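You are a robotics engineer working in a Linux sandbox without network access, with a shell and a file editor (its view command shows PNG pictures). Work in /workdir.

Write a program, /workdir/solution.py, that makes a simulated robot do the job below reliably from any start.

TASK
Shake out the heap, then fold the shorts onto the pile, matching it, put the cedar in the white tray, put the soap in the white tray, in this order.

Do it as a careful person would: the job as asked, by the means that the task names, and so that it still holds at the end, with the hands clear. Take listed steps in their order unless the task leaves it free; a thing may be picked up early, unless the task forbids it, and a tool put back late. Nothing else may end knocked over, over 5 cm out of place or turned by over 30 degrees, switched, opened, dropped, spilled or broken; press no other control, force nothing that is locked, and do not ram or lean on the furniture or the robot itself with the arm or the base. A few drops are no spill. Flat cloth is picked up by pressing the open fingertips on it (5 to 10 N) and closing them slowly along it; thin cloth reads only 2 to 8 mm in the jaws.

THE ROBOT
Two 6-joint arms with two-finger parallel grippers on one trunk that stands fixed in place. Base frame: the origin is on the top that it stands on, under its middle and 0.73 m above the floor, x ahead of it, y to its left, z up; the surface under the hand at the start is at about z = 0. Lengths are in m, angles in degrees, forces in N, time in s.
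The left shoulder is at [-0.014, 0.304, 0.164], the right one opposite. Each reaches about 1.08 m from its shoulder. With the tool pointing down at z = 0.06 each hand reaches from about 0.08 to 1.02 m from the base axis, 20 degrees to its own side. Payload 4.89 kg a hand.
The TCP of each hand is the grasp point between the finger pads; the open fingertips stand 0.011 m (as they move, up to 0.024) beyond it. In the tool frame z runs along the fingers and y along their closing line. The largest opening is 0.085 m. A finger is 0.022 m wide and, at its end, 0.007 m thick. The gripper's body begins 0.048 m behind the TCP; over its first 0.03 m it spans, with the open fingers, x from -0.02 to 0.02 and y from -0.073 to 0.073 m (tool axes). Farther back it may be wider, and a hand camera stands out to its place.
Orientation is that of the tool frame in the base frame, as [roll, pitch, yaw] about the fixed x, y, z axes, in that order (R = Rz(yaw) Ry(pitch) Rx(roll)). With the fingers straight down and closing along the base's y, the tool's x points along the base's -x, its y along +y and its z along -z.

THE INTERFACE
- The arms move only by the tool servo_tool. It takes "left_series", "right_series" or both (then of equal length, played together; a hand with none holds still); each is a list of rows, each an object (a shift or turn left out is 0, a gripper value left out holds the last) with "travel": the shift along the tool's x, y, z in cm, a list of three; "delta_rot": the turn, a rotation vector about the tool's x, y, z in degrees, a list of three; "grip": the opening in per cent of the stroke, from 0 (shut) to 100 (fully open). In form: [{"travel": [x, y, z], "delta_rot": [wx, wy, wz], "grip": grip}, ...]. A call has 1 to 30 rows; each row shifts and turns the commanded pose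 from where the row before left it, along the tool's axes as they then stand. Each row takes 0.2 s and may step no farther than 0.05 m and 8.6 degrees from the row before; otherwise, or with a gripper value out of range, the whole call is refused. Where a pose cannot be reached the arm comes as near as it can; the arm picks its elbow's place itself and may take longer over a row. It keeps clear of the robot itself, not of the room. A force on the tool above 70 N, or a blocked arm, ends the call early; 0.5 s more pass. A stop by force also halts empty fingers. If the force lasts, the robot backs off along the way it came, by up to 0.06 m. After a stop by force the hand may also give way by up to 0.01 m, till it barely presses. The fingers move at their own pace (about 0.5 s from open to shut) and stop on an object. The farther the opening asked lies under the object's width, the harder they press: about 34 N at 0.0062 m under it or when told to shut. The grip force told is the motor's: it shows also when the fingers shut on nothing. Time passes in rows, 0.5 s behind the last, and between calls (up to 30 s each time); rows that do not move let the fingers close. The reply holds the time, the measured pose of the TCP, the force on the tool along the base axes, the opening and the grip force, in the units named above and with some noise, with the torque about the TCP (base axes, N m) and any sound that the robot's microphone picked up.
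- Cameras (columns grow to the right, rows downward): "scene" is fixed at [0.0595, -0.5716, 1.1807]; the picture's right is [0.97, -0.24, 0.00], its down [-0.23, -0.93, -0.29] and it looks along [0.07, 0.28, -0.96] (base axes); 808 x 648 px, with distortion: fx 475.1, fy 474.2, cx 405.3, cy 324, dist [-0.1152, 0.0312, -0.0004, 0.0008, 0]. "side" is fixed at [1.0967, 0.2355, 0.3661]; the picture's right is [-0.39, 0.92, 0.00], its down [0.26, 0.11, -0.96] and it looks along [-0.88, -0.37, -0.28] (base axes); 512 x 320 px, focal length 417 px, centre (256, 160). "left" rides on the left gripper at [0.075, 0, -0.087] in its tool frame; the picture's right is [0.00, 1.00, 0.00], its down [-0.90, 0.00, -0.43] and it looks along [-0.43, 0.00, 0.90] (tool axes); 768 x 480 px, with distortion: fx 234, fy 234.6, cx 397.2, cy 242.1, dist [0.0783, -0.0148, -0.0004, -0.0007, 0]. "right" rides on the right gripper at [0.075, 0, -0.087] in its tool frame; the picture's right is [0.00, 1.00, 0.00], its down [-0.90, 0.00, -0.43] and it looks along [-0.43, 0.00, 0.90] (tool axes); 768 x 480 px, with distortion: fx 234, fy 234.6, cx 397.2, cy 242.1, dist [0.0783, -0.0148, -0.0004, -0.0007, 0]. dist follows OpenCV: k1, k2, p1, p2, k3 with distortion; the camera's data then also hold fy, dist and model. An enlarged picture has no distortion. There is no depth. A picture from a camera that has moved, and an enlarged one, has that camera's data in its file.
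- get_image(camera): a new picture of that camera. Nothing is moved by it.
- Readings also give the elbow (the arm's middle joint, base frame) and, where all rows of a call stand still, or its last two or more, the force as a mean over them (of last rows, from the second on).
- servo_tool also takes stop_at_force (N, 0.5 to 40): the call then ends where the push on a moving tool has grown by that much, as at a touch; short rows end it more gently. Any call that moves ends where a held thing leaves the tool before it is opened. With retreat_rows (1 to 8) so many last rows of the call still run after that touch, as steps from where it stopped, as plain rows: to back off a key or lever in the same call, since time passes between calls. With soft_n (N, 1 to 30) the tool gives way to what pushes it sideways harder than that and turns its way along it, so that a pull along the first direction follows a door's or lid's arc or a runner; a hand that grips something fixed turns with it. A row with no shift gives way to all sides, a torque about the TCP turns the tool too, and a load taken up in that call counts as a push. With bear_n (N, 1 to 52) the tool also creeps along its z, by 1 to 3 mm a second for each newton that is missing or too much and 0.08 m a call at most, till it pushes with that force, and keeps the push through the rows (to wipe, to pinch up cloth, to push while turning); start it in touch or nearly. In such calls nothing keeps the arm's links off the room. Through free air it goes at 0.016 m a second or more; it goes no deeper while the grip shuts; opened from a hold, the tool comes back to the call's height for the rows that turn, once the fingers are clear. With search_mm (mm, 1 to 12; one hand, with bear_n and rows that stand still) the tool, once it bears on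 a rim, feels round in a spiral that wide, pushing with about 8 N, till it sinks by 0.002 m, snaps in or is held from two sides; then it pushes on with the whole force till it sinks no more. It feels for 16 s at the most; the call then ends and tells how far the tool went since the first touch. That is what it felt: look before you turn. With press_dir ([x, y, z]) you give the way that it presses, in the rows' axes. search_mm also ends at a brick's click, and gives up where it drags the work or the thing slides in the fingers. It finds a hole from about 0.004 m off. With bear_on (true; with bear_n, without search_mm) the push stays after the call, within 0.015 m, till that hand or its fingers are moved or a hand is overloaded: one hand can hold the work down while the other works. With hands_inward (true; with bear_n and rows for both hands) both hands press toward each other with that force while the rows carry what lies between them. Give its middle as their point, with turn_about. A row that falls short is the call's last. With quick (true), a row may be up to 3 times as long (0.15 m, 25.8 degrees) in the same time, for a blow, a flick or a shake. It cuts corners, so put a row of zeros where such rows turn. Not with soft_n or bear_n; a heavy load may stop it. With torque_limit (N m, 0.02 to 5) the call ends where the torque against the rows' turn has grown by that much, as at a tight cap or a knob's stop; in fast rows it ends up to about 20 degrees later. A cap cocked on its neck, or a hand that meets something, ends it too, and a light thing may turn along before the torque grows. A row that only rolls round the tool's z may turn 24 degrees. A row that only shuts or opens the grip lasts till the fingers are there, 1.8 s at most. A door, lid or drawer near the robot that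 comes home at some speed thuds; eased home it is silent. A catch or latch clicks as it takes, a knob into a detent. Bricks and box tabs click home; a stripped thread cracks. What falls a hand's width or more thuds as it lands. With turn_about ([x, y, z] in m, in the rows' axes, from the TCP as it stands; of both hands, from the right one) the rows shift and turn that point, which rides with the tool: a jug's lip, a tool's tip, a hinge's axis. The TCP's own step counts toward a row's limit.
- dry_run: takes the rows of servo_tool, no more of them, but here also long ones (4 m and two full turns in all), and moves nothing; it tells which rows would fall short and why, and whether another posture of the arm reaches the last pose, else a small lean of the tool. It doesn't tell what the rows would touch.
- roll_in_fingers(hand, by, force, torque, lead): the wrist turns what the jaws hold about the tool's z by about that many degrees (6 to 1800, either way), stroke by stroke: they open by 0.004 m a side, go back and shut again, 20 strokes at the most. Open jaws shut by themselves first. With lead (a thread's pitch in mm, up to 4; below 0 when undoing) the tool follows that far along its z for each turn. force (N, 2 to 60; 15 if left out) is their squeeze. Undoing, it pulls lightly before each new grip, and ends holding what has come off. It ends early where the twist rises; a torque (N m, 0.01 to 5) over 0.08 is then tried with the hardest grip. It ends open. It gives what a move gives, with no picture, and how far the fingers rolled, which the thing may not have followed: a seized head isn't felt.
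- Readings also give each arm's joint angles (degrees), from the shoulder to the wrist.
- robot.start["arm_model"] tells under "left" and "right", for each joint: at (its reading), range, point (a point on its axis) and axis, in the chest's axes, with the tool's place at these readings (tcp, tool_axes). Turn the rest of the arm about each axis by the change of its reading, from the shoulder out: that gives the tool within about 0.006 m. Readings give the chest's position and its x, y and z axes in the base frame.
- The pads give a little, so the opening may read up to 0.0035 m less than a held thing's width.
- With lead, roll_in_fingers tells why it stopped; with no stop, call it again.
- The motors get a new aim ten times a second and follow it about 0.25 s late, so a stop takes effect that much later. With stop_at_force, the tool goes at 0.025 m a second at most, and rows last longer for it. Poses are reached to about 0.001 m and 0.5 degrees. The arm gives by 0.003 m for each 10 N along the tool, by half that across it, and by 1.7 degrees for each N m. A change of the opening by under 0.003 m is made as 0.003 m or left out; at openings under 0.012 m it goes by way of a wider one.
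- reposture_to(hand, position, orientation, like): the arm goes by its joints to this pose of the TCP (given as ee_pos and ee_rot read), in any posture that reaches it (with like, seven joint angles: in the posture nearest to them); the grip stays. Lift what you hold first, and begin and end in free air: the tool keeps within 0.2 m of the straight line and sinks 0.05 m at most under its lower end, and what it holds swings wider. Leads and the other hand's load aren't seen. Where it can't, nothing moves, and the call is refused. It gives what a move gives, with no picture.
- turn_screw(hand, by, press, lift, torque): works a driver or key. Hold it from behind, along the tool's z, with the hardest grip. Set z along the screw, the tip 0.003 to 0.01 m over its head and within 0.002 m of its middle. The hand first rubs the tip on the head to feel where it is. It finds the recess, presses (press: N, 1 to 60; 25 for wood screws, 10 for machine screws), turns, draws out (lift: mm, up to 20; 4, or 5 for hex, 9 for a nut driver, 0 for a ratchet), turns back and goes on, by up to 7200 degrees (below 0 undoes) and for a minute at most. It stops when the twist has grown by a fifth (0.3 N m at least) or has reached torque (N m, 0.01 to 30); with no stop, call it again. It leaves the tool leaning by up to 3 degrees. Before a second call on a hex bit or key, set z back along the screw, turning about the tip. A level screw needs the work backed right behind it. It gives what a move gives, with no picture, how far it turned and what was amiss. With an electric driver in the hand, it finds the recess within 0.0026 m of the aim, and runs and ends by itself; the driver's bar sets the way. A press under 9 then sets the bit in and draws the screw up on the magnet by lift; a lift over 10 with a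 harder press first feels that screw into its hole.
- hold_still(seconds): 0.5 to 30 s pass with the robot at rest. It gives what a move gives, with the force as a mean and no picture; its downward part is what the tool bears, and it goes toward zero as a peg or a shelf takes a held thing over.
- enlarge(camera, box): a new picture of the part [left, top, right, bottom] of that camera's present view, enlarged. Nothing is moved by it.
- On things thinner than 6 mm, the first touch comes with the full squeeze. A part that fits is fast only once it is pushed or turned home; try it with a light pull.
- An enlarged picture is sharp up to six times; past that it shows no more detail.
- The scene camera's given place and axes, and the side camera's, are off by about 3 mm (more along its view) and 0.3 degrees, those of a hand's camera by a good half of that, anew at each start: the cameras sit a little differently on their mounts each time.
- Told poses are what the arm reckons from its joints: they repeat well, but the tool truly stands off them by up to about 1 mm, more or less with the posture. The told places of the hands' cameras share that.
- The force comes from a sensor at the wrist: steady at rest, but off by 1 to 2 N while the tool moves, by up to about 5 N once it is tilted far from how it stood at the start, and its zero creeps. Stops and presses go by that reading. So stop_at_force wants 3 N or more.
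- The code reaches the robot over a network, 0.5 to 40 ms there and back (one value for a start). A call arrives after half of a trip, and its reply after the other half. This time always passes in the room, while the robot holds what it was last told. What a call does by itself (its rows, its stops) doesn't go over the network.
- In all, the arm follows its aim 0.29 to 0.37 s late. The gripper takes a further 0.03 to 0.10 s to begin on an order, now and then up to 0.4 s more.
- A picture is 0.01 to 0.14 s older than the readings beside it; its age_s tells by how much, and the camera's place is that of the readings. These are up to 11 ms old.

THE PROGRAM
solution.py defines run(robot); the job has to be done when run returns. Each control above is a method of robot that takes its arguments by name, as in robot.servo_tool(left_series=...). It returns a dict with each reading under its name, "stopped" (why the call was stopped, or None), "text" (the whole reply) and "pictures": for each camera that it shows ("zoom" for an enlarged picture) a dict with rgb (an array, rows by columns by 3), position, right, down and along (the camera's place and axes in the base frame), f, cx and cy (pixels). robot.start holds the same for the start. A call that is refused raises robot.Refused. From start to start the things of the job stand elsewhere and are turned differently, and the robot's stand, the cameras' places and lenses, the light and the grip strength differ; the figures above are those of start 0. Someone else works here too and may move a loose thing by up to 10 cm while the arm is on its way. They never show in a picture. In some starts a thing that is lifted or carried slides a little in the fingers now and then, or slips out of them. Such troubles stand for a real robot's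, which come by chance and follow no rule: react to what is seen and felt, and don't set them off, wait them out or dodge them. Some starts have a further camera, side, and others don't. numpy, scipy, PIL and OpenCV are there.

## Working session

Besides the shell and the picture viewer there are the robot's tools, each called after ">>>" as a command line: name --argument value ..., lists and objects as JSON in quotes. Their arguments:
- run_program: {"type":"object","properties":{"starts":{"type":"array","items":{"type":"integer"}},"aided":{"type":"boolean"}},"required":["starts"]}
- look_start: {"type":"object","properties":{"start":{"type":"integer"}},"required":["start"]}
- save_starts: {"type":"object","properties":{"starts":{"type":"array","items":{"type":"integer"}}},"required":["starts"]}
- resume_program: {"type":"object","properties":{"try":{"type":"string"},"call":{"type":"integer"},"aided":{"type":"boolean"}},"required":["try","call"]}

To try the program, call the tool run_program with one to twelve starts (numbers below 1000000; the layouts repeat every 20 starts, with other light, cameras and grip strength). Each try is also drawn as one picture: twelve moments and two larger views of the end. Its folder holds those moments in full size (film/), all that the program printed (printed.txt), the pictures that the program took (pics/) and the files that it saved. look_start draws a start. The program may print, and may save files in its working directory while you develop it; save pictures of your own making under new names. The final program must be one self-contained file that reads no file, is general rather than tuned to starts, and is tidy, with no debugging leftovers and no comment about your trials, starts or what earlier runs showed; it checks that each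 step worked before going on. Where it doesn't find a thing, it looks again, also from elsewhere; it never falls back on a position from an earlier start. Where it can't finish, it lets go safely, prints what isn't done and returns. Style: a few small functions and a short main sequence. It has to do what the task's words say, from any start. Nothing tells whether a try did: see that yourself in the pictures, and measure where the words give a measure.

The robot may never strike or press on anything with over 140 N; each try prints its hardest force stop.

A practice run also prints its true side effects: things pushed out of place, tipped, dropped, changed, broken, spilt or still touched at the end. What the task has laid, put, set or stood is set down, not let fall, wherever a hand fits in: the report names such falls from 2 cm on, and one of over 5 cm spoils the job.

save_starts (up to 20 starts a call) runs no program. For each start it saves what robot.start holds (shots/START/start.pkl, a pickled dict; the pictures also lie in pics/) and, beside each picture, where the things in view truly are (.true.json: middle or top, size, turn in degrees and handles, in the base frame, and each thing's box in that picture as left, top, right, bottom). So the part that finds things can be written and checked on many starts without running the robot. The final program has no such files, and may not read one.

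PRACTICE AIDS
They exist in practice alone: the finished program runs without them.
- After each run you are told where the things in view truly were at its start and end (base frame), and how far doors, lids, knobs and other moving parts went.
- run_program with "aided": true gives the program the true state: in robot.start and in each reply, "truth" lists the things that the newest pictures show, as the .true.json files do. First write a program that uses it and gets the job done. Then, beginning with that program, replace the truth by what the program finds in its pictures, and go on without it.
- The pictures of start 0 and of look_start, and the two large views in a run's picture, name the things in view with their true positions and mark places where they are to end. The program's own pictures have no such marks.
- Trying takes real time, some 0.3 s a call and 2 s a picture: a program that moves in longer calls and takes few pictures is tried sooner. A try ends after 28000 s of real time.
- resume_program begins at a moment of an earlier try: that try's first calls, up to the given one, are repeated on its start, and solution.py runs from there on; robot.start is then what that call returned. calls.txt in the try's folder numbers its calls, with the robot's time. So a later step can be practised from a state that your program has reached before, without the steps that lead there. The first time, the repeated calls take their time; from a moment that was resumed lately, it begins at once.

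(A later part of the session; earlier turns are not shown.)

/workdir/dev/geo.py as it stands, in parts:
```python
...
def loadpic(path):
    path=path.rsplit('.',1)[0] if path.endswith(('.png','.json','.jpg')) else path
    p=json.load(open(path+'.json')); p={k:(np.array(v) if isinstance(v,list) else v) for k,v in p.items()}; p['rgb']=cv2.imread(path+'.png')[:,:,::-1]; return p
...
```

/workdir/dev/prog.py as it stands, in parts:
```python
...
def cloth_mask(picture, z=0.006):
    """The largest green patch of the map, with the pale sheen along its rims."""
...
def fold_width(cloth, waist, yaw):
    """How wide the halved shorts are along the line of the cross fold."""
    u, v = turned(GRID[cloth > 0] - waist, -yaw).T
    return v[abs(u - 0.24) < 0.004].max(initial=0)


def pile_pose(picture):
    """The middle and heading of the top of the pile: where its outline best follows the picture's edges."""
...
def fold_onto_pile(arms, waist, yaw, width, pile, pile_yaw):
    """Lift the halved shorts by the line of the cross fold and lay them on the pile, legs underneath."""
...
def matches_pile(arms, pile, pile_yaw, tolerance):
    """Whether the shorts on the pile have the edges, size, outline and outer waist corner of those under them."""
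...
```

>>> run_program --starts '[9]' --aided true

```text
start 9: the program ran to its end; ended at 47 s after 23 calls; force stops 0; side effects: none; picture: runs/033_start9/film.png
truly, at the start (base frame, m): green shorts middle [0.299, -0.269, 0.033], its own corners (two of the hem, then the upper outer ends) [[0.253, -0.259, 0.001], [0.262, -0.388, 0.001], [0.367, -0.387, 0.006], [0.392, -0.239, 0.002]], the middle of its top edge [0.319, -0.345, 0.001], 18% lying open; cedar middle [0.464, 0.042, 0.02], turned 90.0 degrees; cedar dish top [0.487, 0.256, 0.012], turned 84.0 degrees; soap middle [0.472, 0.121, 0.018], turned 75.0 degrees; white tray middle [0.487, 0.256, 0.017], turned 84.0 degrees; linen board middle [0.32, 0.178, 0.004], turned 84.0 degrees; folded orange shorts middle [0.269, 0.187, 0.032], turned 85.0 degrees; folded orange shorts middle [0.288, 0.181, 0.016], turned 83.0 degrees
truly, at the end (base frame, m): green shorts middle [0.299, -0.269, 0.033], its own corners (two of the hem, then the upper outer ends) [[0.253, -0.259, 0.001], [0.262, -0.388, 0.001], [0.367, -0.387, 0.006], [0.392, -0.239, 0.002]], the middle of its top edge [0.319, -0.345, 0.001], 18% lying open; cedar middle [0.464, 0.042, 0.02], turned 90.0 degrees; cedar dish top [0.487, 0.256, 0.012], turned 84.0 degrees; soap middle [0.472, 0.121, 0.018], turned 75.0 degrees; folded orange shorts middle [0.269, 0.187, 0.032], turned 85.0 degrees; linen board middle [0.32, 0.178, 0.004], turned 84.0 degrees; folded orange shorts middle [0.288, 0.181, 0.016], turned 83.0 degrees; white tray middle [0.487, 0.256, 0.017], turned 84.0 degrees
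[0.266 0.19 ] 4.2 [-0.001  0.     0.    -0.4    0.1    0.2  ] [ 0.    -0.001  0.001  0.2    0.1    0.1  ]
[0.266 0.19 ] 3.2 [-0.002 -0.001 -0.001  0.3   -0.1   -0.1  ] [ 0.     0.001 -0.    -0.1   -0.     0.1  ]
[0.266 0.19 ] 1.7 [ 0.     0.     0.001 -0.3    0.1   -0.1  ] [ 0.001  0.     0.001 -0.1    0.3   -0.1  ]
[0.266 0.19 ] 1.8 [ 0.    -0.    -0.001 -0.     0.1    0.2  ] [-0.    -0.    -0.001  0.1   -0.3   -0.   ]
[0.266 0.19 ] 1.6 [-0.   0.  -0.   0.1 -0.2  0.2] [ 0.001 -0.    -0.    -0.1    0.2    0.2  ]
[0.266 0.19 ] 1.5 [ 0.  -0.   0.   0.1  0.  -0.1] [ 0.    -0.     0.001  0.2    0.2   -0.   ]
[0.266 0.19 ] 1.6 [-0.    -0.     0.001  0.1   -0.    -0.3  ] [-0.001  0.     0.001 -0.3   -0.2   -0.4  ]
[0.263 0.19 ] 3.1 [ 0.    -0.001 -0.001 -0.2    0.2    0.1  ] [0.001 0.    0.    0.1   0.1   0.1  ]
[0.263 0.19 ] 3.5 [-0.     0.    -0.001  0.2   -0.2   -0.1  ] [ 0.    -0.    -0.001  0.1   -0.3    0.1  ]
[0.263 0.19 ] 1.6 [-0.  -0.   0.  -0.2  0.   0.4] [ 0.     0.     0.001 -0.2    0.3    0.   ]
[0.263 0.19 ] 1.7 [ 0.001  0.     0.001 -0.2    0.     0.1  ] [-0.    -0.    -0.001  0.1   -0.     0.1  ]
[0.263 0.19 ] 1.6 [-0.  0. -0. -0.  0. -0.] [ 0.001  0.    -0.    -0.    -0.     0.2  ]
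[0.263 0.19 ] 1.5 [ 0.001  0.     0.     0.1   -0.1    0.1  ] [ 0.    -0.     0.001 -0.2   -0.2   -0.   ]
[0.263 0.19 ] 1.6 [-0.001 -0.     0.001  0.1    0.    -0.2  ] [-0.001 -0.001  0.001  0.2   -0.2   -0.3  ]
[0.263 0.082] 3.5 [-0.001 -0.001 -0.002 -0.2   -0.     0.2  ] [-0.     0.    -0.002 -0.1    0.1    0.1  ]
[0.263 0.082] 2.7 [ 0.001  0.001 -0.    -0.1   -0.055 -0.3  ] [-0.    -0.     0.     0.2    0.073 -0.1  ]
[0.263 0.082] 1.6 [-0.    -0.    -0.     0.3    0.245  0.1  ] [-0.     0.001 -0.    -0.1    0.073 -0.1  ]
[0.263 0.082] 1.7 [ 0.001 -0.    -0.    -0.1   -0.255  0.3  ] [ 0.    -0.     0.    -0.3   -0.027  0.2  ]
[0.263 0.082] 1.6 [-0.    -0.     0.001  0.1    0.3   -0.1  ] [ 0.     0.001  0.001 -0.     0.1    0.3  ]
[0.263 0.082] 1.5 [ 0.  -0.   0.  -0.1 -0.2 -0. ] [ 0.001 -0.     0.     0.3   -0.    -0.   ]
[0.263 0.082] 1.7 [-0.   0.   0.  -0.1  0.2 -0.4] [-0.001  0.     0.    -0.    -0.    -0.3  ]
```

```bash
cd /workdir; cp dev/prog.py solution.py; for d in runs/03[0-3]_*; do echo "$d $(ls $d/film | tail -1) $(stat -c %y $d/solution.py | cut -c12-19) $(stat -c %y $d/film.png | cut -c12-19) $(stat -c %y $d/pics/000_left.png | cut -c12-19) $(stat -c %y $d/pics/$(ls $d/pics | sort -n | tail -1) | cut -c12-19)"; done; stat -c '%y %n' dev/prog_031.py dev/prog_032.py; ls dev | tr '\n' ' '
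```

```text
runs/030_start200 11_261s.png 17:19:16 00:00:00  00:00:00
runs/031_start301 11_450s.png 17:26:38 00:00:00 00:00:00 00:00:00
runs/031_start302 11_952s.png 17:26:08 00:00:00 00:00:00 00:00:00
runs/031_start303 11_724s.png 17:26:08 00:00:00 00:00:00 00:00:00
runs/031_start304 11_592s.png 17:26:08 00:00:00 00:00:00 00:00:00
runs/031_start306 11_266s.png 17:26:07 00:00:00 00:00:00 00:00:00
runs/031_start307 11_762s.png 17:26:08 00:00:00 00:00:00 00:00:00
runs/031_start308 11_1312s.png 17:26:37 00:00:00 00:00:00 00:00:00
runs/031_start309 11_805s.png 17:26:40 00:00:00 00:00:00 00:00:00
runs/031_start311 11_273s.png 17:26:40 00:00:00 00:00:00 00:00:00
runs/031_start312 11_272s.png 17:26:07 00:00:00 00:00:00 00:00:00
runs/031_start313 11_678s.png 17:26:39 00:00:00 00:00:00 00:00:00
runs/031_start314 11_230s.png 17:26:36 00:00:00 00:00:00 00:00:00
runs/032_start416 11_2123s.png 19:07:21 00:00:00 00:00:00 00:00:00
runs/032_start417 11_221s.png 19:07:26 00:00:00 00:00:00 00:00:00
runs/032_start418 11_424s.png 19:06:56 00:00:00 00:00:00 00:00:00
runs/032_start419 11_319s.png 19:06:57 00:00:00 00:00:00 00:00:00
runs/032_start420 11_1367s.png 19:06:56 00:00:00 00:00:00 00:00:00
runs/032_start422 11_584s.png 19:07:22 00:00:00 00:00:00 00:00:00
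runs/032_start425 11_277s.png 19:06:57 00:00:00 00:00:00 00:00:00
runs/032_start428 11_1570s.png 19:07:27 00:00:00 00:00:00 00:00:00
runs/032_start429 11_930s.png 19:06:57 00:00:00 00:00:00 00:00:00
runs/032_start430 11_280s.png 19:07:26 00:00:00 00:00:00 00:00:00
runs/032_start433 11_237s.png 19:07:26 00:00:00 00:00:00 00:00:00
runs/032_start435 11_2586s.png 19:06:56 00:00:00 00:00:00 00:00:00
runs/033_start9 11_47s.png 23:22:28 00:00:00 00:00:00 00:00:00
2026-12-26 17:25:38.189278684 +0000 dev/prog_031.py
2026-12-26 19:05:48.004935704 +0000 dev/prog_032.py
__pycache__ a.jpg b.jpg base.py close.py dry.py fin.py fin2.py fin3.py fin4.py fin5.py fv.py geo.py hang.py hs.py hv.py hv2.py kin.py m.py m0.jpg m1.jpg m2.jpg m3.jpg mont.py opt.py opt1.py pc.py pc2.py prof.py prog.py prog_022.py prog_023.py prog_024.py prog_027.py prog_031.py prog_032.py prog_034.py prog_old.py rg.pkl rg.py rg2.py rg3.py seq.py side.py st027.pkl st031.pkl st032.pkl st32.py t1.py t10.py t11.py t12.py t13.py t14.py t15.py t16.py t17.py t18.py t19.py t2.py t20.py t21.py t22.py t3.py t4.py t5.py t6.py t7.py t8.py t9.py tone.py v.py wrap.py stat: cannot statx 'runs/030_start200/pics/000_left.png': No such file or directory
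```

```bash
cd /workdir; for d in runs/0[012]*; do f=$d/solution.py; [ -f $f ] && { h=$(awk '/^def halve/,/^def fold/' $f | md5sum | cut -c1-6); echo "$d $h $(ls $d/film 2>/dev/null| tail -1)"; }; done | head -60; for v in 022 027; do echo == $v; awk '/^def halve/,/^def fold/' dev/prog_$v.py; done; sed -n 1,60p dev/wrap.py
```

```text
runs/002_start0 d41d8c 11_7s.png
runs/003_start0 d41d8c 11_16s.png
runs/004_start0 d41d8c 11_28s.png
runs/005_start0 d41d8c 11_30s.png
runs/006_start0 d41d8c 11_45s.png
runs/007_start0 d41d8c 11_58s.png
runs/008_start0 d41d8c 11_68s.png
runs/009_start0 d41d8c 11_88s.png
runs/010_start0 d41d8c 11_117s.png
runs/011_start0 d41d8c 11_114s.png
runs/012_start0 d41d8c 11_132s.png
runs/013_start0 d41d8c 11_128s.png
runs/014_start0 d41d8c 11_114s.png
runs/015_start0 d41d8c 11_119s.png
runs/016_start0 d41d8c 11_140s.png
runs/017_start0 d41d8c 11_140s.png
runs/018_start0 d41d8c 11_170s.png
runs/019_start0 d41d8c 11_2s.png
runs/019_start1 d41d8c 11_2s.png
runs/019_start2 d41d8c 11_2s.png
runs/020_start0 d41d8c 11_103s.png
runs/020_start2 d41d8c 11_135s.png
runs/020_start3 d41d8c 11_135s.png
runs/021_start10 d41d8c 11_23s.png
runs/021_start11 d41d8c 11_22s.png
runs/021_start12 d41d8c 11_21s.png
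runs/021_start14 d41d8c 11_22s.png
runs/021_start15 d41d8c 11_22s.png
runs/021_start17 d41d8c 11_22s.png
runs/021_start4 d41d8c 11_22s.png
runs/021_start5 d41d8c 11_38s.png
runs/021_start6 d41d8c 11_23s.png
runs/021_start7 d41d8c 11_36s.png
runs/021_start8 d41d8c 11_6s.png
runs/021_start9 d41d8c 11_22s.png
runs/022_start17 d41d8c 11_407s.png
runs/022_start5 d41d8c 11_842s.png
runs/022_start8 d41d8c 11_439s.png
runs/022_start9 d41d8c 11_259s.png
runs/023_start13 d41d8c 11_294s.png
runs/023_start16 d41d8c 11_303s.png
runs/023_start18 d41d8c 11_354s.png
runs/023_start19 d41d8c 11_206s.png
runs/024_start13 d41d8c 11_292s.png
runs/024_start16 d41d8c 11_369s.png
runs/024_start18 d41d8c 11_247s.png
runs/024_start19 d41d8c 11_299s.png
runs/025_start100 d41d8c 11_64s.png
runs/025_start101 d41d8c 11_37s.png
runs/025_start102 d41d8c 11_47s.png
runs/025_start103 d41d8c 11_41s.png
runs/025_start104 d41d8c 11_39s.png
runs/025_start105 d41d8c 11_38s.png
runs/025_start106 d41d8c 11_36s.png
runs/025_start107 d41d8c 11_39s.png
runs/025_start108 d41d8c 11_50s.png
runs/025_start109 d41d8c 11_38s.png
runs/025_start110 d41d8c 11_38s.png
runs/025_start111 d41d8c 11_40s.png
runs/026_start100 d41d8c 11_37s.png
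== 022
def halve(arms, waist, yaw, edge):
    """Lift the flat shorts by the centre seam, so that the halves hang together, and draw them onto the table."""
    near, far = [(*waist + along * unit(yaw), PINCH_Z, yaw, -33, 0) for along in (0.036, 0.268)]
    arms.move(grip=65, left=[(0.27, -0.15, 0.14, 0, -33, 0), raised(near, 0.04), near],
              right=[(0.55, -0.42, 0.14, 0, -33, 0), raised(far, 0.04) + [0.02, 0, 0, 0, 0, 0], far])
    arms.pinch(HANDS)
    out = edge + 0.045
    arms.carry(0.035,
               left=[(0.29, -0.38, 0.10, -5, -30, 0), (0.36, -0.31, 0.19, -30, -12, 0), (0.43, -0.27, 0.32, -55, 20, 0),
                     (0.48, -0.25, 0.52, -75, 50, 0)],
               right=[(0.515, -0.41, 0.07, 0, -40, 0), (0.54, -0.43, 0.13, -25, -40, 0), (0.53, -0.44, 0.22, -55, -30, 0),
                      (0.48, -0.426, 0.372, -90, -30, 0)])
    arms.carry(0.035, left=[(out, -0.27, 0.52, -75, 55, 0), (out, -0.27, 0.2, -75, 35, 0)],
               right=[(out, -0.446, 0.372, -90, -30, 0), (out, -0.446, 0.052, -90, -30, 0)])
    left, right = [], []
    for part in np.linspace(0, 1, 7)[1:]:
        cos, sin = unit(90 * min(1, 1.3 * part))
        x, y = out - 0.285 * part, -0.446 + 0.041 * part
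        right.append((x, y, 0.035, -90 + 28 * sin, -25, 0))
        left.append((x - 0.11 * sin, y + 0.183 + 0.02 * part, 0.043 + 0.13 * cos, -75, 35 - 8 * part, 0))
    arms.carry(0.028, left=left, right=right)
    arms.grip(HANDS, 45)
    arms.move(left=[(0.22, -0.15, 0.13, -75, 27, 0)], right=[(0.37, -0.45, 0.11, -62, -25, 0)])


def fold_onto_pile(arms, waist, yaw, pile, pile_yaw):
== 027
def halve(arms, waist, yaw, edge):
    """Lift the flat shorts by the centre seam, so that the halves hang together, and draw them onto the table."""
    first = max(0.036, 0.192 - waist[0])
    near, far = [(*waist + along * unit(yaw), PINCH_Z, yaw, -35, 0) for along in (first, 0.272)]
    arms.move(grip=65, left=[(0.27, -0.15, 0.14, 0, -33, 0), raised(near, 0.04), near],
              right=[(0.55, -0.42, 0.14, 0, -33, 0), raised(far, 0.04) + [0.02, 0, 0, 0, 0, 0], far])
    arms.pinch(HANDS)
    arms.carry(0.035,
               left=[(0.285, -0.36, 0.095, 0, -30, 0), (0.365, -0.29, 0.18, -25, -12, 0),
                     (0.43, -0.275, 0.325, -55, 15, 0), (0.46, -0.30, 0.575, -75, 50, 0)],
               right=[(0.50, -0.405, 0.07, 0, -38, 0), (0.525, -0.43, 0.125, -25, -35, 0),
                      (0.53, -0.44, 0.22, -55, -30, 0), (0.48, -0.40, 0.38, -90, -35, 0)])
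    arms.shake(HANDS, 0.05, 2)
    out = edge + 0.045
    arms.carry(0.035, left=[(out, -0.28, 0.52, -75, 57, 0), (out, -0.21, 0.11, -75, 30, 0)],
               right=[(out, -0.44, 0.372, -90, -30, 0), (out, -0.425, 0.055, -90, -30, 0)])
    arms.carry(0.028,
               left=[(edge - 0.04, -0.24, 0.05, -70, 27, 0), (edge - 0.13, -0.285, 0.045, -62, 27, 0),
                     (0.22, -0.2, 0.043, -75, 27, 0)],
               right=[(edge + 0.04, -0.445, 0.04, -75, -25, 0), (edge, -0.465, 0.035, -62, -25, 0),
                      (0.325, -0.396, 0.035, -62, -25, 0)])
    arms.grip(HANDS, 45)
    arms.move(left=[(0.22, -0.15, 0.13, -75, 27, 0)], right=[(0.37, -0.45, 0.11, -62, -25, 0)])


def fold_onto_pile(arms, waist, yaw, pile, pile_yaw):
"""development proxy: compact log + kinematic warnings"""
import time, numpy as np, kin
from scipy.spatial.transform import Rotation as Rot
HANDS=('left','right')
class Log:
    watch=(); checking=True
    def __init__(s,robot): s.robot=robot; s.start=s.last=robot.start; s.n=0; s.Refused=robot.Refused; s.t0=time.time()
    def note(s,*a):
        open('log.txt','a').write(' '.join(map(str,a))+'\n')
    def check(s,kw):
        q={h:np.array(s.last[h+'_joint angles'])[kin.IDX] for h in HANDS}; worst={}
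        PS={h:list(kin.fk(h,q[h])[:2]) for h in HANDS}
        N=len(kw.get('left_series') or kw['right_series'])
        for i in range(N):
            for h in HANDS:
                if not kw.get(h+'_series'): continue
                row=kw[h+'_series'][i]; P,S=PS[h]
                PS[h]=[P+S@np.array(row.get('travel',[0,0,0]))/100, S@Rot.from_rotvec(row.get('delta_rot',[0,0,0]),degrees=True).as_matrix()]
                if i%2==0 and i<N-1: continue
                q[h],e=kin.ik1(h,*PS[h],q[h]); c=kin.clear(h,q[h]); c['ik']=0.023-e
                for k,v in c.items():
                    if v<worst.get(h+' '+k,(0.02,))[0]: worst[h+' '+k]=(round(float(v),3),i)
            if i%2==0 and i<N-1: continue
            v=kin.between(q['left'],q['right'])
            if v[0]<worst.get('between',(0.03,))[0]: worst['between']=v+(i,)
        if worst: s.note('   WARN',worst); print('WARN',s.n+1,worst)
    def __getattr__(s,name):
        def call(**kw):
            import sys
            f=sys._getframe(1); who=[]
            while f and len(who)<6:
                if f.f_code.co_filename.endswith('prog.py'): who.append(f.f_code.co_name)
                f=f.f_back
            if name=='servo_tool' and s.checking: s.check(kw)
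            t=time.time(); r=getattr(s.robot,name)(**kw); s.n+=1
            if 'left_ee_pos' in r: s.last=r
            s.note(f"#{s.n} {name[:5]} {'<'.join(w for w in who if w not in('call','play','run'))} t={r.get('clock')} rt={time.time()-t:.0f} {time.strftime('%H:%M:%S')} {r['stopped'] or ''} {kw.get('camera','')}")
            if name in('servo_tool','hold_still','reposture_to'):
                for h in HANDS:
                    if name!='servo_tool' or h+'_series' in kw:
                        s.note(f"   {h[0]} {np.round(r[h+'_ee_pos'],3)} F {r[h+'_contact_force']} w {r[h+'_width']} {r[h+'_finger_force']} J {np.round(r[h+'_joint angles']).astype(int)[kin.IDX]}")
            g=[x for x in r.get('truth') or [] if 'green' in x['name']]
            if g and 'own_corners' in g[0] and name!='get_image': s.note(f"   T {g[0]['own_corners']} n {g[0]['neck']} open {g[0]['lies_open']} C {g[0]['corners'] if g[0]['centre'][1]>-0.1 else ''} top {g[0]['top_z']}".replace(', ',' '))
            if name=='get_image' and r.get('truth'):
                import json; json.dump(r['truth'],open(f'truth_{s.n:03d}.json','w'))
                s.note('   O',[(x['name'][:5],x['centre'],x.get('yaw'),x.get('tilt')) for x in r['truth'] if x['name'] in('cedar','soap','white tray')])
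            if r['stopped'] and 'as was asked' not in r['stopped']: print(s.n,r['stopped'][:200])
            if name in('servo_tool','hold_still') and set(who)&set(s.watch) and who[1]!='grip':
                s.get_image(camera='side' if 'side' in s.start['pictures'] else 'scene')
            return r
        return call
```

```bash
cd /workdir/dev; diff prog.py ../solution.py && echo same; cat > chk.py <<'EOF'
import pickle,numpy as np,geo,prog
from prog import *
o=pickle.load(open('st032.pkl','rb'))
for s in (428,435,433):
    e=o['/workdir/runs/032_start%d'%s]; i=[i for i in range(2,len(e)) if e[i]['k']=='pile' and e[i-1]['k']=='pile' and e[i-2]['k']=='R'][-1]
    pile=pile_pose(geo.loadpic(e[i-1]['f'])); cloth=cloth_mask(geo.loadpic(e[i-2]['f'])); half=e[i-2]['half']
    prog.look_at_pile=lambda arms,y=0: geo.loadpic(e[i]['f'])
    print(s,fold_width(cloth,*half),matches_pile(None,*pile,0.015))
    class A:
        class robot:
            hold_still=staticmethod(lambda **k:0)
        def __getattr__(s,n): return lambda *a,**k: np.zeros(6)
    fold_onto_pile(A(),*half,fold_width(cloth,*half),*pile)
EOF
python chk.py
```

```text
same
Off the pile by (m): edges 0.012, size 0.009, outline 0.036, corner 0.039.
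428 0.26903544312067346 False
Off the pile by (m): edges 0.007, size 0.005, outline 0.044, corner 0.028.
435 0.2664186339043649 False
Off the pile by (m): edges 0.007, size 0.005, outline 0.034, corner 0.008.
433 0.27076035350666505 True
```

>>> run_program --starts '[501,503,504,506,507,511,512,514,508,515,500,509]'

```text
start 501: the program ran to its end; ended at 236 s after 109 calls; force stops 0; side effects: none; picture: runs/034_start501/film.png
truly, at the start (base frame, m): green shorts middle [0.299, -0.319, 0.033], its own corners (two of the hem, then the upper outer ends) [[0.253, -0.309, 0.001], [0.262, -0.438, 0.001], [0.367, -0.437, 0.006], [0.392, -0.289, 0.002]], the middle of its top edge [0.319, -0.395, 0.001], 18% lying open; cedar middle [0.458, -0.009, 0.02], turned 89.0 degrees; cedar dish top [0.486, 0.204, 0.012], turned 83.0 degrees; soap middle [0.469, 0.07, 0.018], turned 74.0 degrees; linen board middle [0.318, 0.13, 0.004], turned 83.0 degrees; folded orange shorts middle [0.267, 0.141, 0.032], turned 84.0 degrees; white tray middle [0.486, 0.204, 0.017], turned 83.0 degrees; folded orange shorts middle [0.286, 0.133, 0.016], turned 81.0 degrees
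truly, at the end (base frame, m): green shorts middle [0.281, 0.123, 0.051], its own corners (two of the hem, then the upper outer ends) [[0.188, 0.268, 0.043], [0.242, 0.308, 0.05], [0.151, 0.191, 0.065], [0.175, 0.183, 0.044]], the middle of its top edge [0.117, 0.02, 0.044], 31% lying open; cedar middle [0.492, 0.227, 0.024], turned 83.0 degrees; cedar dish top [0.487, 0.201, 0.012], turned 83.0 degrees; soap middle [0.482, 0.175, 0.022], turned 83.0 degrees; white tray middle [0.487, 0.201, 0.017], turned 83.0 degrees; linen board middle [0.318, 0.13, 0.004], turned 83.0 degrees; folded orange shorts middle [0.267, 0.141, 0.032], turned 84.0 degrees; folded orange shorts middle [0.286, 0.133, 0.016], turned 81.0 degrees
Off the pile by (m): edges 0.006, size 0.003, outline 0.032, corner 0.010.

start 503: the program ran to its end; ended at 266 s after 120 calls; force stops 0; side effects: none; picture: runs/034_start503/film.png
truly, at the start (base frame, m): green shorts middle [0.311, -0.311, 0.033], its own corners (two of the hem, then the upper outer ends) [[0.357, -0.321, 0.001], [0.348, -0.192, 0.001], [0.243, -0.193, 0.006], [0.218, -0.341, 0.002]], the middle of its top edge [0.291, -0.235, 0.001], 18% lying open; cedar middle [0.466, -0.027, 0.02], turned 91.0 degrees; cedar dish top [0.483, 0.188, 0.012], turned 85.0 degrees; soap middle [0.472, 0.053, 0.018], turned 76.0 degrees; linen board middle [0.319, 0.106, 0.004], turned 85.0 degrees; folded orange shorts middle [0.267, 0.113, 0.032], turned 87.0 degrees; folded orange shorts middle [0.288, 0.11, 0.016], turned 84.0 degrees; white tray middle [0.483, 0.188, 0.017], turned 85.0 degrees
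truly, at the end (base frame, m): green shorts middle [0.277, 0.1, 0.05], its own corners (two of the hem, then the upper outer ends) [[0.178, 0.255, 0.021], [0.23, 0.278, 0.044], [0.143, 0.138, 0.059], [0.159, 0.152, 0.05]], the middle of its top edge [0.123, -0.012, 0.044], 31% lying open; cedar middle [0.484, 0.214, 0.024], turned 88.0 degrees; cedar dish top [0.483, 0.187, 0.012], turned 85.0 degrees; soap middle [0.482, 0.162, 0.022], turned 86.0 degrees; white tray middle [0.483, 0.187, 0.017], turned 85.0 degrees; linen board middle [0.319, 0.106, 0.004], turned 85.0 degrees; folded orange shorts middle [0.268, 0.113, 0.032], turned 87.0 degrees; folded orange shorts middle [0.288, 0.11, 0.016], turned 84.0 degrees
Off the pile by (m): edges 0.006, size 0.002, outline 0.035, corner 0.016.

start 504: the program ran to its end; ended at 822 s after 327 calls; force stops 0; side effects: none; picture: runs/034_start504/film.png
truly, at the start (base frame, m): green shorts middle [0.311, -0.361, 0.033], its own corners (two of the hem, then the upper outer ends) [[0.357, -0.371, 0.001], [0.348, -0.242, 0.001], [0.243, -0.243, 0.006], [0.218, -0.391, 0.002]], the middle of its top edge [0.291, -0.285, 0.001], 18% lying open; cedar middle [0.488, -0.019, 0.02], turned 101.0 degrees; cedar dish top [0.468, 0.195, 0.012], turned 95.0 degrees; soap middle [0.481, 0.061, 0.018], turned 86.0 degrees; folded orange shorts middle [0.268, 0.085, 0.032], turned 97.0 degrees; folded orange shorts middle [0.287, 0.085, 0.016], turned 94.0 degrees; linen board middle [0.321, 0.086, 0.004], turned 95.0 degrees; white tray middle [0.468, 0.195, 0.017], turned 95.0 degrees
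truly, at the end (base frame, m): green shorts middle [0.279, 0.069, 0.05], its own corners (two of the hem, then the upper outer ends) [[0.176, 0.229, 0.038], [0.207, 0.215, 0.042], [0.146, 0.102, 0.067], [0.13, 0.069, 0.047]], the middle of its top edge [0.15, -0.078, 0.064], 31% lying open; cedar middle [0.466, 0.22, 0.024], turned 96.0 degrees; cedar dish top [0.468, 0.195, 0.012], turned 95.0 degrees; soap middle [0.472, 0.17, 0.022], turned 96.0 degrees; folded orange shorts middle [0.269, 0.085, 0.032], turned 97.0 degrees; folded orange shorts middle [0.287, 0.085, 0.016], turned 94.0 degrees; linen board middle [0.321, 0.086, 0.004], turned 95.0 degrees; white tray middle [0.468, 0.195, 0.017], turned 95.0 degrees
Off the pile by (m): edges 0.014, size 0.019, outline 0.025, corner 0.012.
Off the pile by (m): edges 0.010, size 0.014, outline 0.046, corner 0.007.
Off the pile by (m): edges 0.004, size 0.006, outline 0.025, corner 0.012.

start 506: the program ran to its end; ended at 228 s after 109 calls; force stops 0; side effects: none; picture: runs/034_start506/film.png
truly, at the start (base frame, m): green shorts middle [0.299, -0.269, 0.033], its own corners (two of the hem, then the upper outer ends) [[0.253, -0.259, 0.001], [0.262, -0.388, 0.001], [0.367, -0.387, 0.006], [0.392, -0.239, 0.002]], the middle of its top edge [0.319, -0.345, 0.001], 18% lying open; cedar middle [0.486, 0.066, 0.02], turned 101.0 degrees; cedar dish top [0.467, 0.281, 0.012], turned 95.0 degrees; soap middle [0.479, 0.146, 0.018], turned 86.0 degrees; folded orange shorts middle [0.267, 0.171, 0.032], turned 96.0 degrees; linen board middle [0.319, 0.172, 0.004], turned 95.0 degrees; folded orange shorts middle [0.285, 0.171, 0.016], turned 94.0 degrees; white tray middle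 [0.467, 0.281, 0.017], turned 95.0 degrees
truly, at the end (base frame, m): green shorts middle [0.281, 0.157, 0.052], its own corners (two of the hem, then the upper outer ends) [[0.18, 0.298, 0.056], [0.197, 0.322, 0.053], [0.155, 0.205, 0.071], [0.165, 0.179, 0.045]], the middle of its top edge [0.152, 0.033, 0.056], 30% lying open; cedar middle [0.464, 0.308, 0.024], turned 96.0 degrees; cedar dish top [0.467, 0.281, 0.012], turned 95.0 degrees; soap middle [0.466, 0.257, 0.022], turned 95.0 degrees; white tray middle [0.467, 0.281, 0.017], turned 95.0 degrees; linen board middle [0.319, 0.172, 0.004], turned 95.0 degrees; folded orange shorts middle [0.267, 0.171, 0.032], turned 96.0 degrees; folded orange shorts middle [0.285, 0.171, 0.016], turned 94.0 degrees
Off the pile by (m): edges 0.007, size 0.003, outline 0.027, corner 0.009.

start 507: the program ran to its end; ended at 238 s after 109 calls; force stops 0; side effects: none; picture: runs/034_start507/film.png
truly, at the start (base frame, m): green shorts middle [0.299, -0.269, 0.033], its own corners (two of the hem, then the upper outer ends) [[0.253, -0.259, 0.001], [0.262, -0.388, 0.001], [0.367, -0.387, 0.006], [0.392, -0.239, 0.002]], the middle of its top edge [0.319, -0.345, 0.001], 18% lying open; cedar middle [0.495, 0.019, 0.02], turned 104.0 degrees; cedar dish top [0.466, 0.232, 0.012], turned 98.0 degrees; soap middle [0.484, 0.098, 0.018], turned 89.0 degrees; linen board middle [0.323, 0.116, 0.004], turned 98.0 degrees; folded orange shorts middle [0.271, 0.113, 0.032], turned 99.0 degrees; white tray middle [0.466, 0.232, 0.017], turned 98.0 degrees; folded orange shorts middle [0.289, 0.112, 0.016], turned 96.0 degrees
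truly, at the end (base frame, m): green shorts middle [0.283, 0.107, 0.05], its own corners (two of the hem, then the upper outer ends) [[0.173, 0.237, 0.054], [0.214, 0.264, 0.041], [0.149, 0.127, 0.082], [0.172, 0.123, 0.042]], the middle of its top edge [0.148, -0.038, 0.054], 31% lying open; cedar middle [0.466, 0.256, 0.024], turned 98.0 degrees; cedar dish top [0.466, 0.23, 0.012], turned 98.0 degrees; soap middle [0.469, 0.205, 0.022], turned 98.0 degrees; white tray middle [0.466, 0.23, 0.017], turned 98.0 degrees; linen board middle [0.323, 0.116, 0.004], turned 98.0 degrees; folded orange shorts middle [0.271, 0.113, 0.032], turned 99.0 degrees; folded orange shorts middle [0.289, 0.112, 0.016], turned 96.0 degrees
Off the pile by (m): edges 0.012, size 0.007, outline 0.036, corner 0.004.

start 511: the program ran to its end; ended at 737 s after 281 calls; force stops 0; side effects: none; picture: runs/034_start511/film.png
truly, at the start (base frame, m): green shorts middle [0.299, -0.319, 0.033], its own corners (two of the hem, then the upper outer ends) [[0.253, -0.309, 0.001], [0.262, -0.438, 0.001], [0.367, -0.437, 0.006], [0.392, -0.289, 0.002]], the middle of its top edge [0.319, -0.395, 0.001], 18% lying open; cedar middle [0.466, 0.012, 0.02], turned 92.0 degrees; cedar dish top [0.483, 0.226, 0.012], turned 86.0 degrees; soap middle [0.472, 0.091, 0.018], turned 77.0 degrees; folded orange shorts middle [0.267, 0.151, 0.032], turned 87.0 degrees; folded orange shorts middle [0.287, 0.148, 0.016], turned 84.0 degrees; linen board middle [0.319, 0.143, 0.004], turned 86.0 degrees; white tray middle [0.483, 0.226, 0.017], turned 86.0 degrees
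truly, at the end (base frame, m): green shorts middle [0.279, 0.135, 0.05], its own corners (two of the hem, then the upper outer ends) [[0.204, 0.294, 0.05], [0.248, 0.3, 0.043], [0.152, 0.212, 0.058], [0.131, 0.184, 0.045]], the middle of its top edge [0.124, 0.044, 0.04], 31% lying open; cedar middle [0.489, 0.252, 0.024], turned 85.0 degrees; cedar dish top [0.483, 0.226, 0.012], turned 86.0 degrees; soap middle [0.479, 0.203, 0.022], turned 85.0 degrees; white tray middle [0.483, 0.226, 0.017], turned 86.0 degrees; linen board middle [0.319, 0.143, 0.004], turned 86.0 degrees; folded orange shorts middle [0.267, 0.151, 0.032], turned 87.0 degrees; folded orange shorts middle [0.287, 0.148, 0.016], turned 84.0 degrees
Off the pile by (m): edges 0.008, size 0.015, outline 0.021, corner 0.009.

start 512: the program ran to its end; ended at 465 s after 202 calls; force stops 0; side effects: none; picture: runs/034_start512/film.png
truly, at the start (base frame, m): green shorts middle [0.299, -0.269, 0.033], its own corners (two of the hem, then the upper outer ends) [[0.253, -0.259, 0.001], [0.262, -0.388, 0.001], [0.367, -0.387, 0.006], [0.392, -0.239, 0.002]], the middle of its top edge [0.319, -0.345, 0.001], 18% lying open; cedar middle [0.498, 0.062, 0.02], turned 103.0 degrees; cedar dish top [0.471, 0.276, 0.012], turned 97.0 degrees; soap middle [0.488, 0.142, 0.018], turned 88.0 degrees; folded orange shorts middle [0.275, 0.159, 0.032], turned 98.0 degrees; linen board middle [0.327, 0.162, 0.004], turned 97.0 degrees; folded orange shorts middle [0.293, 0.159, 0.016], turned 96.0 degrees; white tray middle [0.471, 0.276, 0.017], turned 97.0 degrees
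truly, at the end (base frame, m): green shorts middle [0.296, 0.136, 0.05], its own corners (two of the hem, then the upper outer ends) [[0.236, 0.299, 0.042], [0.175, 0.255, 0.045], [0.174, 0.161, 0.048], [0.153, 0.171, 0.054]], the middle of its top edge [0.161, -0.002, 0.054], 31% lying open; cedar middle [0.466, 0.303, 0.024], turned -171.0 degrees; cedar dish top [0.472, 0.273, 0.012], turned 97.0 degrees; soap middle [0.476, 0.248, 0.022], turned 97.0 degrees; white tray middle [0.472, 0.273, 0.017], turned 97.0 degrees; linen board middle [0.327, 0.162, 0.004], turned 97.0 degrees; folded orange shorts middle [0.275, 0.159, 0.032], turned 98.0 degrees; folded orange shorts middle [0.293, 0.159, 0.016], turned 96.0 degrees
Off the pile by (m): edges 0.007, size 0.003, outline 0.023, corner 0.016.
Trying again (the fingers did not get round the cedar).
Trying again (the fingers did not get round the cedar).

start 514: the program ran to its end; ended at 1907 s after 679 calls; force stops 0; side effects: none; picture: runs/034_start514/film.png
truly, at the start (base frame, m): green shorts middle [0.299, -0.269, 0.033], its own corners (two of the hem, then the upper outer ends) [[0.253, -0.259, 0.001], [0.262, -0.388, 0.001], [0.367, -0.387, 0.006], [0.392, -0.239, 0.002]], the middle of its top edge [0.319, -0.345, 0.001], 18% lying open; cedar middle [0.464, -0.006, 0.02], turned 90.0 degrees; cedar dish top [0.486, 0.208, 0.012], turned 84.0 degrees; soap middle [0.472, 0.074, 0.018], turned 75.0 degrees; linen board middle [0.32, 0.129, 0.004], turned 84.0 degrees; folded orange shorts middle [0.269, 0.138, 0.032], turned 86.0 degrees; folded orange shorts middle [0.288, 0.133, 0.016], turned 83.0 degrees; white tray middle [0.486, 0.208, 0.017], turned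 84.0 degrees
truly, at the end (base frame, m): green shorts middle [0.281, 0.124, 0.052], its own corners (two of the hem, then the upper outer ends) [[0.238, 0.286, 0.051], [0.2, 0.28, 0.03], [0.184, 0.189, 0.043], [0.162, 0.181, 0.064]], the middle of its top edge [0.14, 0.016, 0.052], 29% lying open; cedar middle [0.49, 0.232, 0.024], turned 86.0 degrees; cedar dish top [0.486, 0.207, 0.012], turned 84.0 degrees; soap middle [0.482, 0.182, 0.022], turned 85.0 degrees; white tray middle [0.486, 0.207, 0.017], turned 84.0 degrees; linen board middle [0.32, 0.129, 0.004], turned 84.0 degrees; folded orange shorts middle [0.269, 0.138, 0.032], turned 86.0 degrees; folded orange shorts middle [0.288, 0.133, 0.016], turned 83.0 degrees
Off the pile by (m): edges 0.015, size 0.013, outline 0.027, corner 0.012.

start 508: the program ran to its end; ended at 3501 s after 1248 calls; force stops 0; side effects: none; picture: runs/034_start508/film.png
truly, at the start (base frame, m): green shorts middle [0.299, -0.319, 0.033], its own corners (two of the hem, then the upper outer ends) [[0.253, -0.309, 0.001], [0.262, -0.438, 0.001], [0.367, -0.437, 0.006], [0.392, -0.289, 0.002]], the middle of its top edge [0.319, -0.395, 0.001], 18% lying open; cedar middle [0.467, -0.05, 0.02], turned 93.0 degrees; cedar dish top [0.479, 0.164, 0.012], turned 87.0 degrees; soap middle [0.471, 0.03, 0.018], turned 78.0 degrees; folded orange shorts middle [0.265, 0.085, 0.032], turned 88.0 degrees; folded orange shorts middle [0.285, 0.084, 0.016], turned 85.0 degrees; linen board middle [0.317, 0.078, 0.004], turned 87.0 degrees; white tray middle [0.479, 0.164, 0.017], turned 87.0 degrees
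truly, at the end (base frame, m): green shorts middle [0.412, -0.329, 0.005], its own corners (two of the hem, then the upper outer ends) [[0.572, -0.44, -0.099], [0.607, -0.433, -0.087], [0.353, -0.12, 0.009], [0.363, -0.213, 0.001]], the middle of its top edge [0.22, -0.188, 0.008], 43% lying open; cedar middle [0.467, -0.05, 0.02], turned 93.0 degrees; cedar dish top [0.479, 0.164, 0.012], turned 87.0 degrees; soap middle [0.472, 0.029, 0.018], turned 78.0 degrees; folded orange shorts middle [0.266, 0.083, 0.032], turned 89.0 degrees; folded orange shorts middle [0.286, 0.084, 0.016], turned 85.0 degrees; linen board middle [0.317, 0.078, 0.004], turned 87.0 degrees; white tray middle [0.479, 0.164, 0.017], turned 87.0 degrees
Off the pile by (m): edges 0.023, size 0.026, outline 0.036, corner 0.023.
Off the pile by (m): edges 0.022, size 0.034, outline 0.040, corner 0.029.
Off the pile by (m): edges 0.021, size 0.023, outline 0.027, corner 0.029.
Off the pile by (m): edges 0.021, size 0.027, outline 0.033, corner 0.028.
Off the pile by (m): edges 0.029, size 0.028, outline 0.034, corner 0.035.
Trying again (the right hand holds nothing).
Trying again (the right hand holds nothing).
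Off the pile by (m): edges 0.036, size 0.034, outline 0.042, corner 0.045.
Stopped (they would not come to lie neatly). Not done: shaking out the shorts and folding them onto the pile; putting the cedar in the tray; putting the soap in the tray

start 515: the program ran to its end; ended at 263 s after 120 calls; force stops 0; side effects: none; picture: runs/034_start515/film.png
truly, at the start (base frame, m): green shorts middle [0.311, -0.311, 0.033], its own corners (two of the hem, then the upper outer ends) [[0.357, -0.321, 0.001], [0.348, -0.192, 0.001], [0.243, -0.193, 0.006], [0.218, -0.341, 0.002]], the middle of its top edge [0.291, -0.235, 0.001], 18% lying open; cedar middle [0.483, 0.063, 0.02], turned 102.0 degrees; cedar dish top [0.462, 0.277, 0.012], turned 96.0 degrees; soap middle [0.475, 0.142, 0.018], turned 87.0 degrees; folded orange shorts middle [0.263, 0.165, 0.032], turned 97.0 degrees; folded orange shorts middle [0.281, 0.165, 0.016], turned 94.0 degrees; linen board middle [0.315, 0.167, 0.004], turned 96.0 degrees
truly, at the end (base frame, m): green shorts middle [0.277, 0.145, 0.049], its own corners (two of the hem, then the upper outer ends) [[0.183, 0.297, 0.05], [0.209, 0.301, 0.042], [0.145, 0.178, 0.065], [0.121, 0.162, 0.041]], the middle of its top edge [0.132, 0.004, 0.056], 32% lying open; cedar middle [0.458, 0.301, 0.024], turned 98.0 degrees; cedar dish top [0.463, 0.273, 0.012], turned 96.0 degrees; soap middle [0.461, 0.246, 0.022], turned 97.0 degrees; white tray middle [0.463, 0.273, 0.017], turned 96.0 degrees; linen board middle [0.315, 0.167, 0.004], turned 96.0 degrees; folded orange shorts middle [0.263, 0.165, 0.032], turned 97.0 degrees; folded orange shorts middle [0.281, 0.165, 0.016], turned 94.0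 degrees
Off the pile by (m): edges 0.011, size 0.011, outline 0.021, corner 0.006.

start 500: the program ran to its end; ended at 330 s after 145 calls; force stops 0; side effects: none; picture: runs/034_start500/film.png
truly, at the start (base frame, m): green shorts middle [0.299, -0.319, 0.033], its own corners (two of the hem, then the upper outer ends) [[0.253, -0.309, 0.001], [0.262, -0.438, 0.001], [0.367, -0.437, 0.006], [0.392, -0.289, 0.002]], the middle of its top edge [0.319, -0.395, 0.001], 18% lying open; cedar middle [0.481, -0.028, 0.02], turned 100.0 degrees; cedar dish top [0.467, 0.186, 0.012], turned 94.0 degrees; soap middle [0.476, 0.052, 0.018], turned 85.0 degrees; folded orange shorts middle [0.264, 0.082, 0.032], turned 95.0 degrees; linen board middle [0.317, 0.082, 0.004], turned 94.0 degrees; white tray middle [0.467, 0.186, 0.017], turned 94.0 degrees; folded orange shorts middle [0.283, 0.082, 0.016], turned 92.0 degrees
truly, at the end (base frame, m): green shorts middle [0.289, 0.064, 0.05], its own corners (two of the hem, then the upper outer ends) [[0.185, 0.214, 0.049], [0.219, 0.231, 0.048], [0.146, 0.11, 0.068], [0.164, 0.078, 0.042]], the middle of its top edge [0.149, -0.068, 0.063], 31% lying open; cedar middle [0.466, 0.213, 0.024], turned 93.0 degrees; cedar dish top [0.468, 0.185, 0.012], turned 94.0 degrees; soap middle [0.467, 0.16, 0.022], turned 94.0 degrees; white tray middle [0.468, 0.185, 0.017], turned 94.0 degrees; linen board middle [0.317, 0.082, 0.004], turned 94.0 degrees; folded orange shorts middle [0.264, 0.082, 0.032], turned 95.0 degrees; folded orange shorts middle [0.283, 0.082, 0.016], turned 92.0 degrees
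Off the pile by (m): edges 0.008, size 0.005, outline 0.032, corner 0.012.
Trying again (the fingers did not get round the soap).

start 509: the program ran to its end; ended at 1185 s after 437 calls; force stops 0; side effects: none; picture: runs/034_start509/film.png
truly, at the start (base frame, m): green shorts middle [0.299, -0.269, 0.033], its own corners (two of the hem, then the upper outer ends) [[0.253, -0.259, 0.001], [0.262, -0.388, 0.001], [0.367, -0.387, 0.006], [0.392, -0.239, 0.002]], the middle of its top edge [0.319, -0.345, 0.001], 18% lying open; cedar middle [0.464, 0.042, 0.02], turned 90.0 degrees; cedar dish top [0.487, 0.256, 0.012], turned 84.0 degrees; soap middle [0.472, 0.121, 0.018], turned 75.0 degrees; linen board middle [0.32, 0.178, 0.004], turned 84.0 degrees; folded orange shorts middle [0.269, 0.187, 0.032], turned 85.0 degrees; folded orange shorts middle [0.288, 0.181, 0.016], turned 83.0 degrees; white tray middle [0.487, 0.256, 0.017], turned 84.0 degrees
truly, at the end (base frame, m): green shorts middle [0.282, 0.174, 0.051], its own corners (two of the hem, then the upper outer ends) [[0.227, 0.344, 0.061], [0.246, 0.34, 0.054], [0.148, 0.247, 0.05], [0.186, 0.211, 0.051]], the middle of its top edge [0.12, 0.074, 0.049], 30% lying open; cedar middle [0.492, 0.284, 0.024], turned 84.0 degrees; cedar dish top [0.487, 0.256, 0.012], turned 84.0 degrees; soap middle [0.482, 0.234, 0.022], turned 85.0 degrees; white tray middle [0.487, 0.256, 0.017], turned 84.0 degrees; linen board middle [0.32, 0.178, 0.004], turned 84.0 degrees; folded orange shorts middle [0.269, 0.187, 0.032], turned 85.0 degrees; folded orange shorts middle [0.288, 0.181, 0.016], turned 83.0 degrees
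Off the pile by (m): edges 0.010, size 0.001, outline 0.036, corner 0.008.
```

```bash
cd /workdir/dev; python - <<'EOF'
s=open('fin5.py').read()
a=s.index('T={'); b=s.index('ims=[]')
T='''T={501:(.267,.141,84,[[0.188,0.268],[0.242,0.308],[0.151,0.191],[0.175,0.183],[0.117,0.02]]),
503:(.268,.113,87,[[0.178,0.255],[0.23,0.278],[0.143,0.138],[0.159,0.152],[0.123,-0.012]]),
504:(.269,.085,97,[[0.176,0.229],[0.207,0.215],[0.146,0.102],[0.13,0.069],[0.15,-0.078]]),
506:(.267,.171,96,[[0.18,0.298],[0.197,0.322],[0.155,0.205],[0.165,0.179],[0.152,0.033]]),
507:(.271,.113,99,[[0.173,0.237],[0.214,0.264],[0.149,0.127],[0.172,0.123],[0.148,-0.038]]),
511:(.267,.151,87,[[0.204,0.294],[0.248,0.3],[0.152,0.212],[0.131,0.184],[0.124,0.044]]),
512:(.275,.159,98,[[0.236,0.299],[0.175,0.255],[0.174,0.161],[0.153,0.171],[0.161,-0.002]]),
514:(.269,.138,86,[[0.238,0.286],[0.2,0.28],[0.184,0.189],[0.162,0.181],[0.14,0.016]]),
515:(.263,.165,97,[[0.183,0.297],[0.209,0.301],[0.145,0.178],[0.121,0.162],[0.132,0.004]]),
500:(.264,.082,95,[[0.185,0.214],[0.219,0.231],[0.146,0.11],[0.164,0.078],[0.149,-0.068]]),
509:(.269,.187,85,[[0.227,0.344],[0.246,0.34],[0.148,0.247],[0.186,0.211],[0.12,0.074]])}
'''
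open('fin6.py','w').write((s[:a]+T+s[b:]).replace('032_start','034_start'))
EOF
python fin6.py; python st32.py 034
```

```text
501 u [-0.129  0.14 ] v [-0.157  0.157] size err [-0.008 -0.003] edge err 0.01 out 0.001 true pts out 0.005 neck [-0.137 -0.136]
503 u [-0.134  0.137] v [-0.15   0.162] size err [-0.007 -0.005] edge err 0.009 out 0.004 true pts out 0.004 neck [-0.138 -0.132]
504 u [-0.137  0.142] v [-0.159  0.155] size err [ 0.001 -0.003] edge err 0.004 out 0.003 true pts out 0.001 neck [-0.138 -0.147]
506 u [-0.127  0.142] v [-0.156  0.157] size err [-0.008 -0.004] edge err 0.012 out 0.003 true pts out -0.001 neck [-0.129 -0.125]
507 u [-0.141  0.139] v [-0.146  0.163] size err [ 0.002 -0.008] edge err 0.013 out 0.005 true pts out 0.006 neck [-0.145 -0.13 ]
511 u [-0.141  0.139] v [-0.148  0.148] size err [ 0.002 -0.021] edge err 0.011 out 0.002 true pts out -0.001 neck [-0.137 -0.114]
512 u [-0.129  0.14 ] v [-0.158  0.147] size err [-0.009 -0.012] edge err 0.011 out 0.001 true pts out -0.004 neck [-0.135 -0.144]
514 u [-0.118  0.142] v [-0.153  0.152] size err [-0.018 -0.012] edge err 0.021 out 0.003 true pts out -0.013 neck [-0.12  -0.131]
515 u [-0.145  0.139] v [-0.164  0.143] size err [ 0.006 -0.01 ] edge err 0.016 out 0.006 true pts out 0.011 neck [-0.15  -0.144]
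500 u [-0.125  0.145] v [-0.157  0.159] size err [-0.008 -0.001] edge err 0.014 out 0.006 true pts out -0.006 neck [-0.128 -0.139]
509 u [-0.141  0.133] v [-0.146  0.166] size err [-0.004 -0.006] edge err 0.013 out 0.007 true pts out -0.0 neck [-0.139 -0.126]
500 7  . .t .t h w F H-5PP
501 5  . .t w F H-2PP
503 6  . .t h w F H1PP
504 18  . .t .t w F H-1PP . .t w F H-1PP . .t .t .t w F H-2PP
506 5  . .t w F H-3PP
507 5  . .t w F H-4PP
508 90  . .t .t h w F .t .t w F H4PP . .t .t h w F .t h w F H10t wt w F H-3PP . .t w F H12t .t h ht w F H0PP . .t .t w F H14t .t .t .t .t h w F H9PP . .t w F H28t .t w F H19t h w F .t .t .t wt .t .t .t .t wt w F H11PP . . . .t .t h w F H0PP . .t .t h w F
509 31  . .t h w F .t .t w F H20t .t .t .t w F H19t .t .t .t wt .t .t .t h w F .t .t w F H-3PP
511 19  . .t w F .t h w F H11t .t .t .t w F H14t h w F H6PP
512 11  . .t .t h w F .t h w F H3PP
514 50  . .t w F .t h w F .t .t w F H34t .t w F H15t h w F H11t h w F H20t h w F H11t .t .t w F .t .t w F H17t .t .t wt .t h w F H21t .t w F H2PP
515 6  . .t h w F H0PP
```

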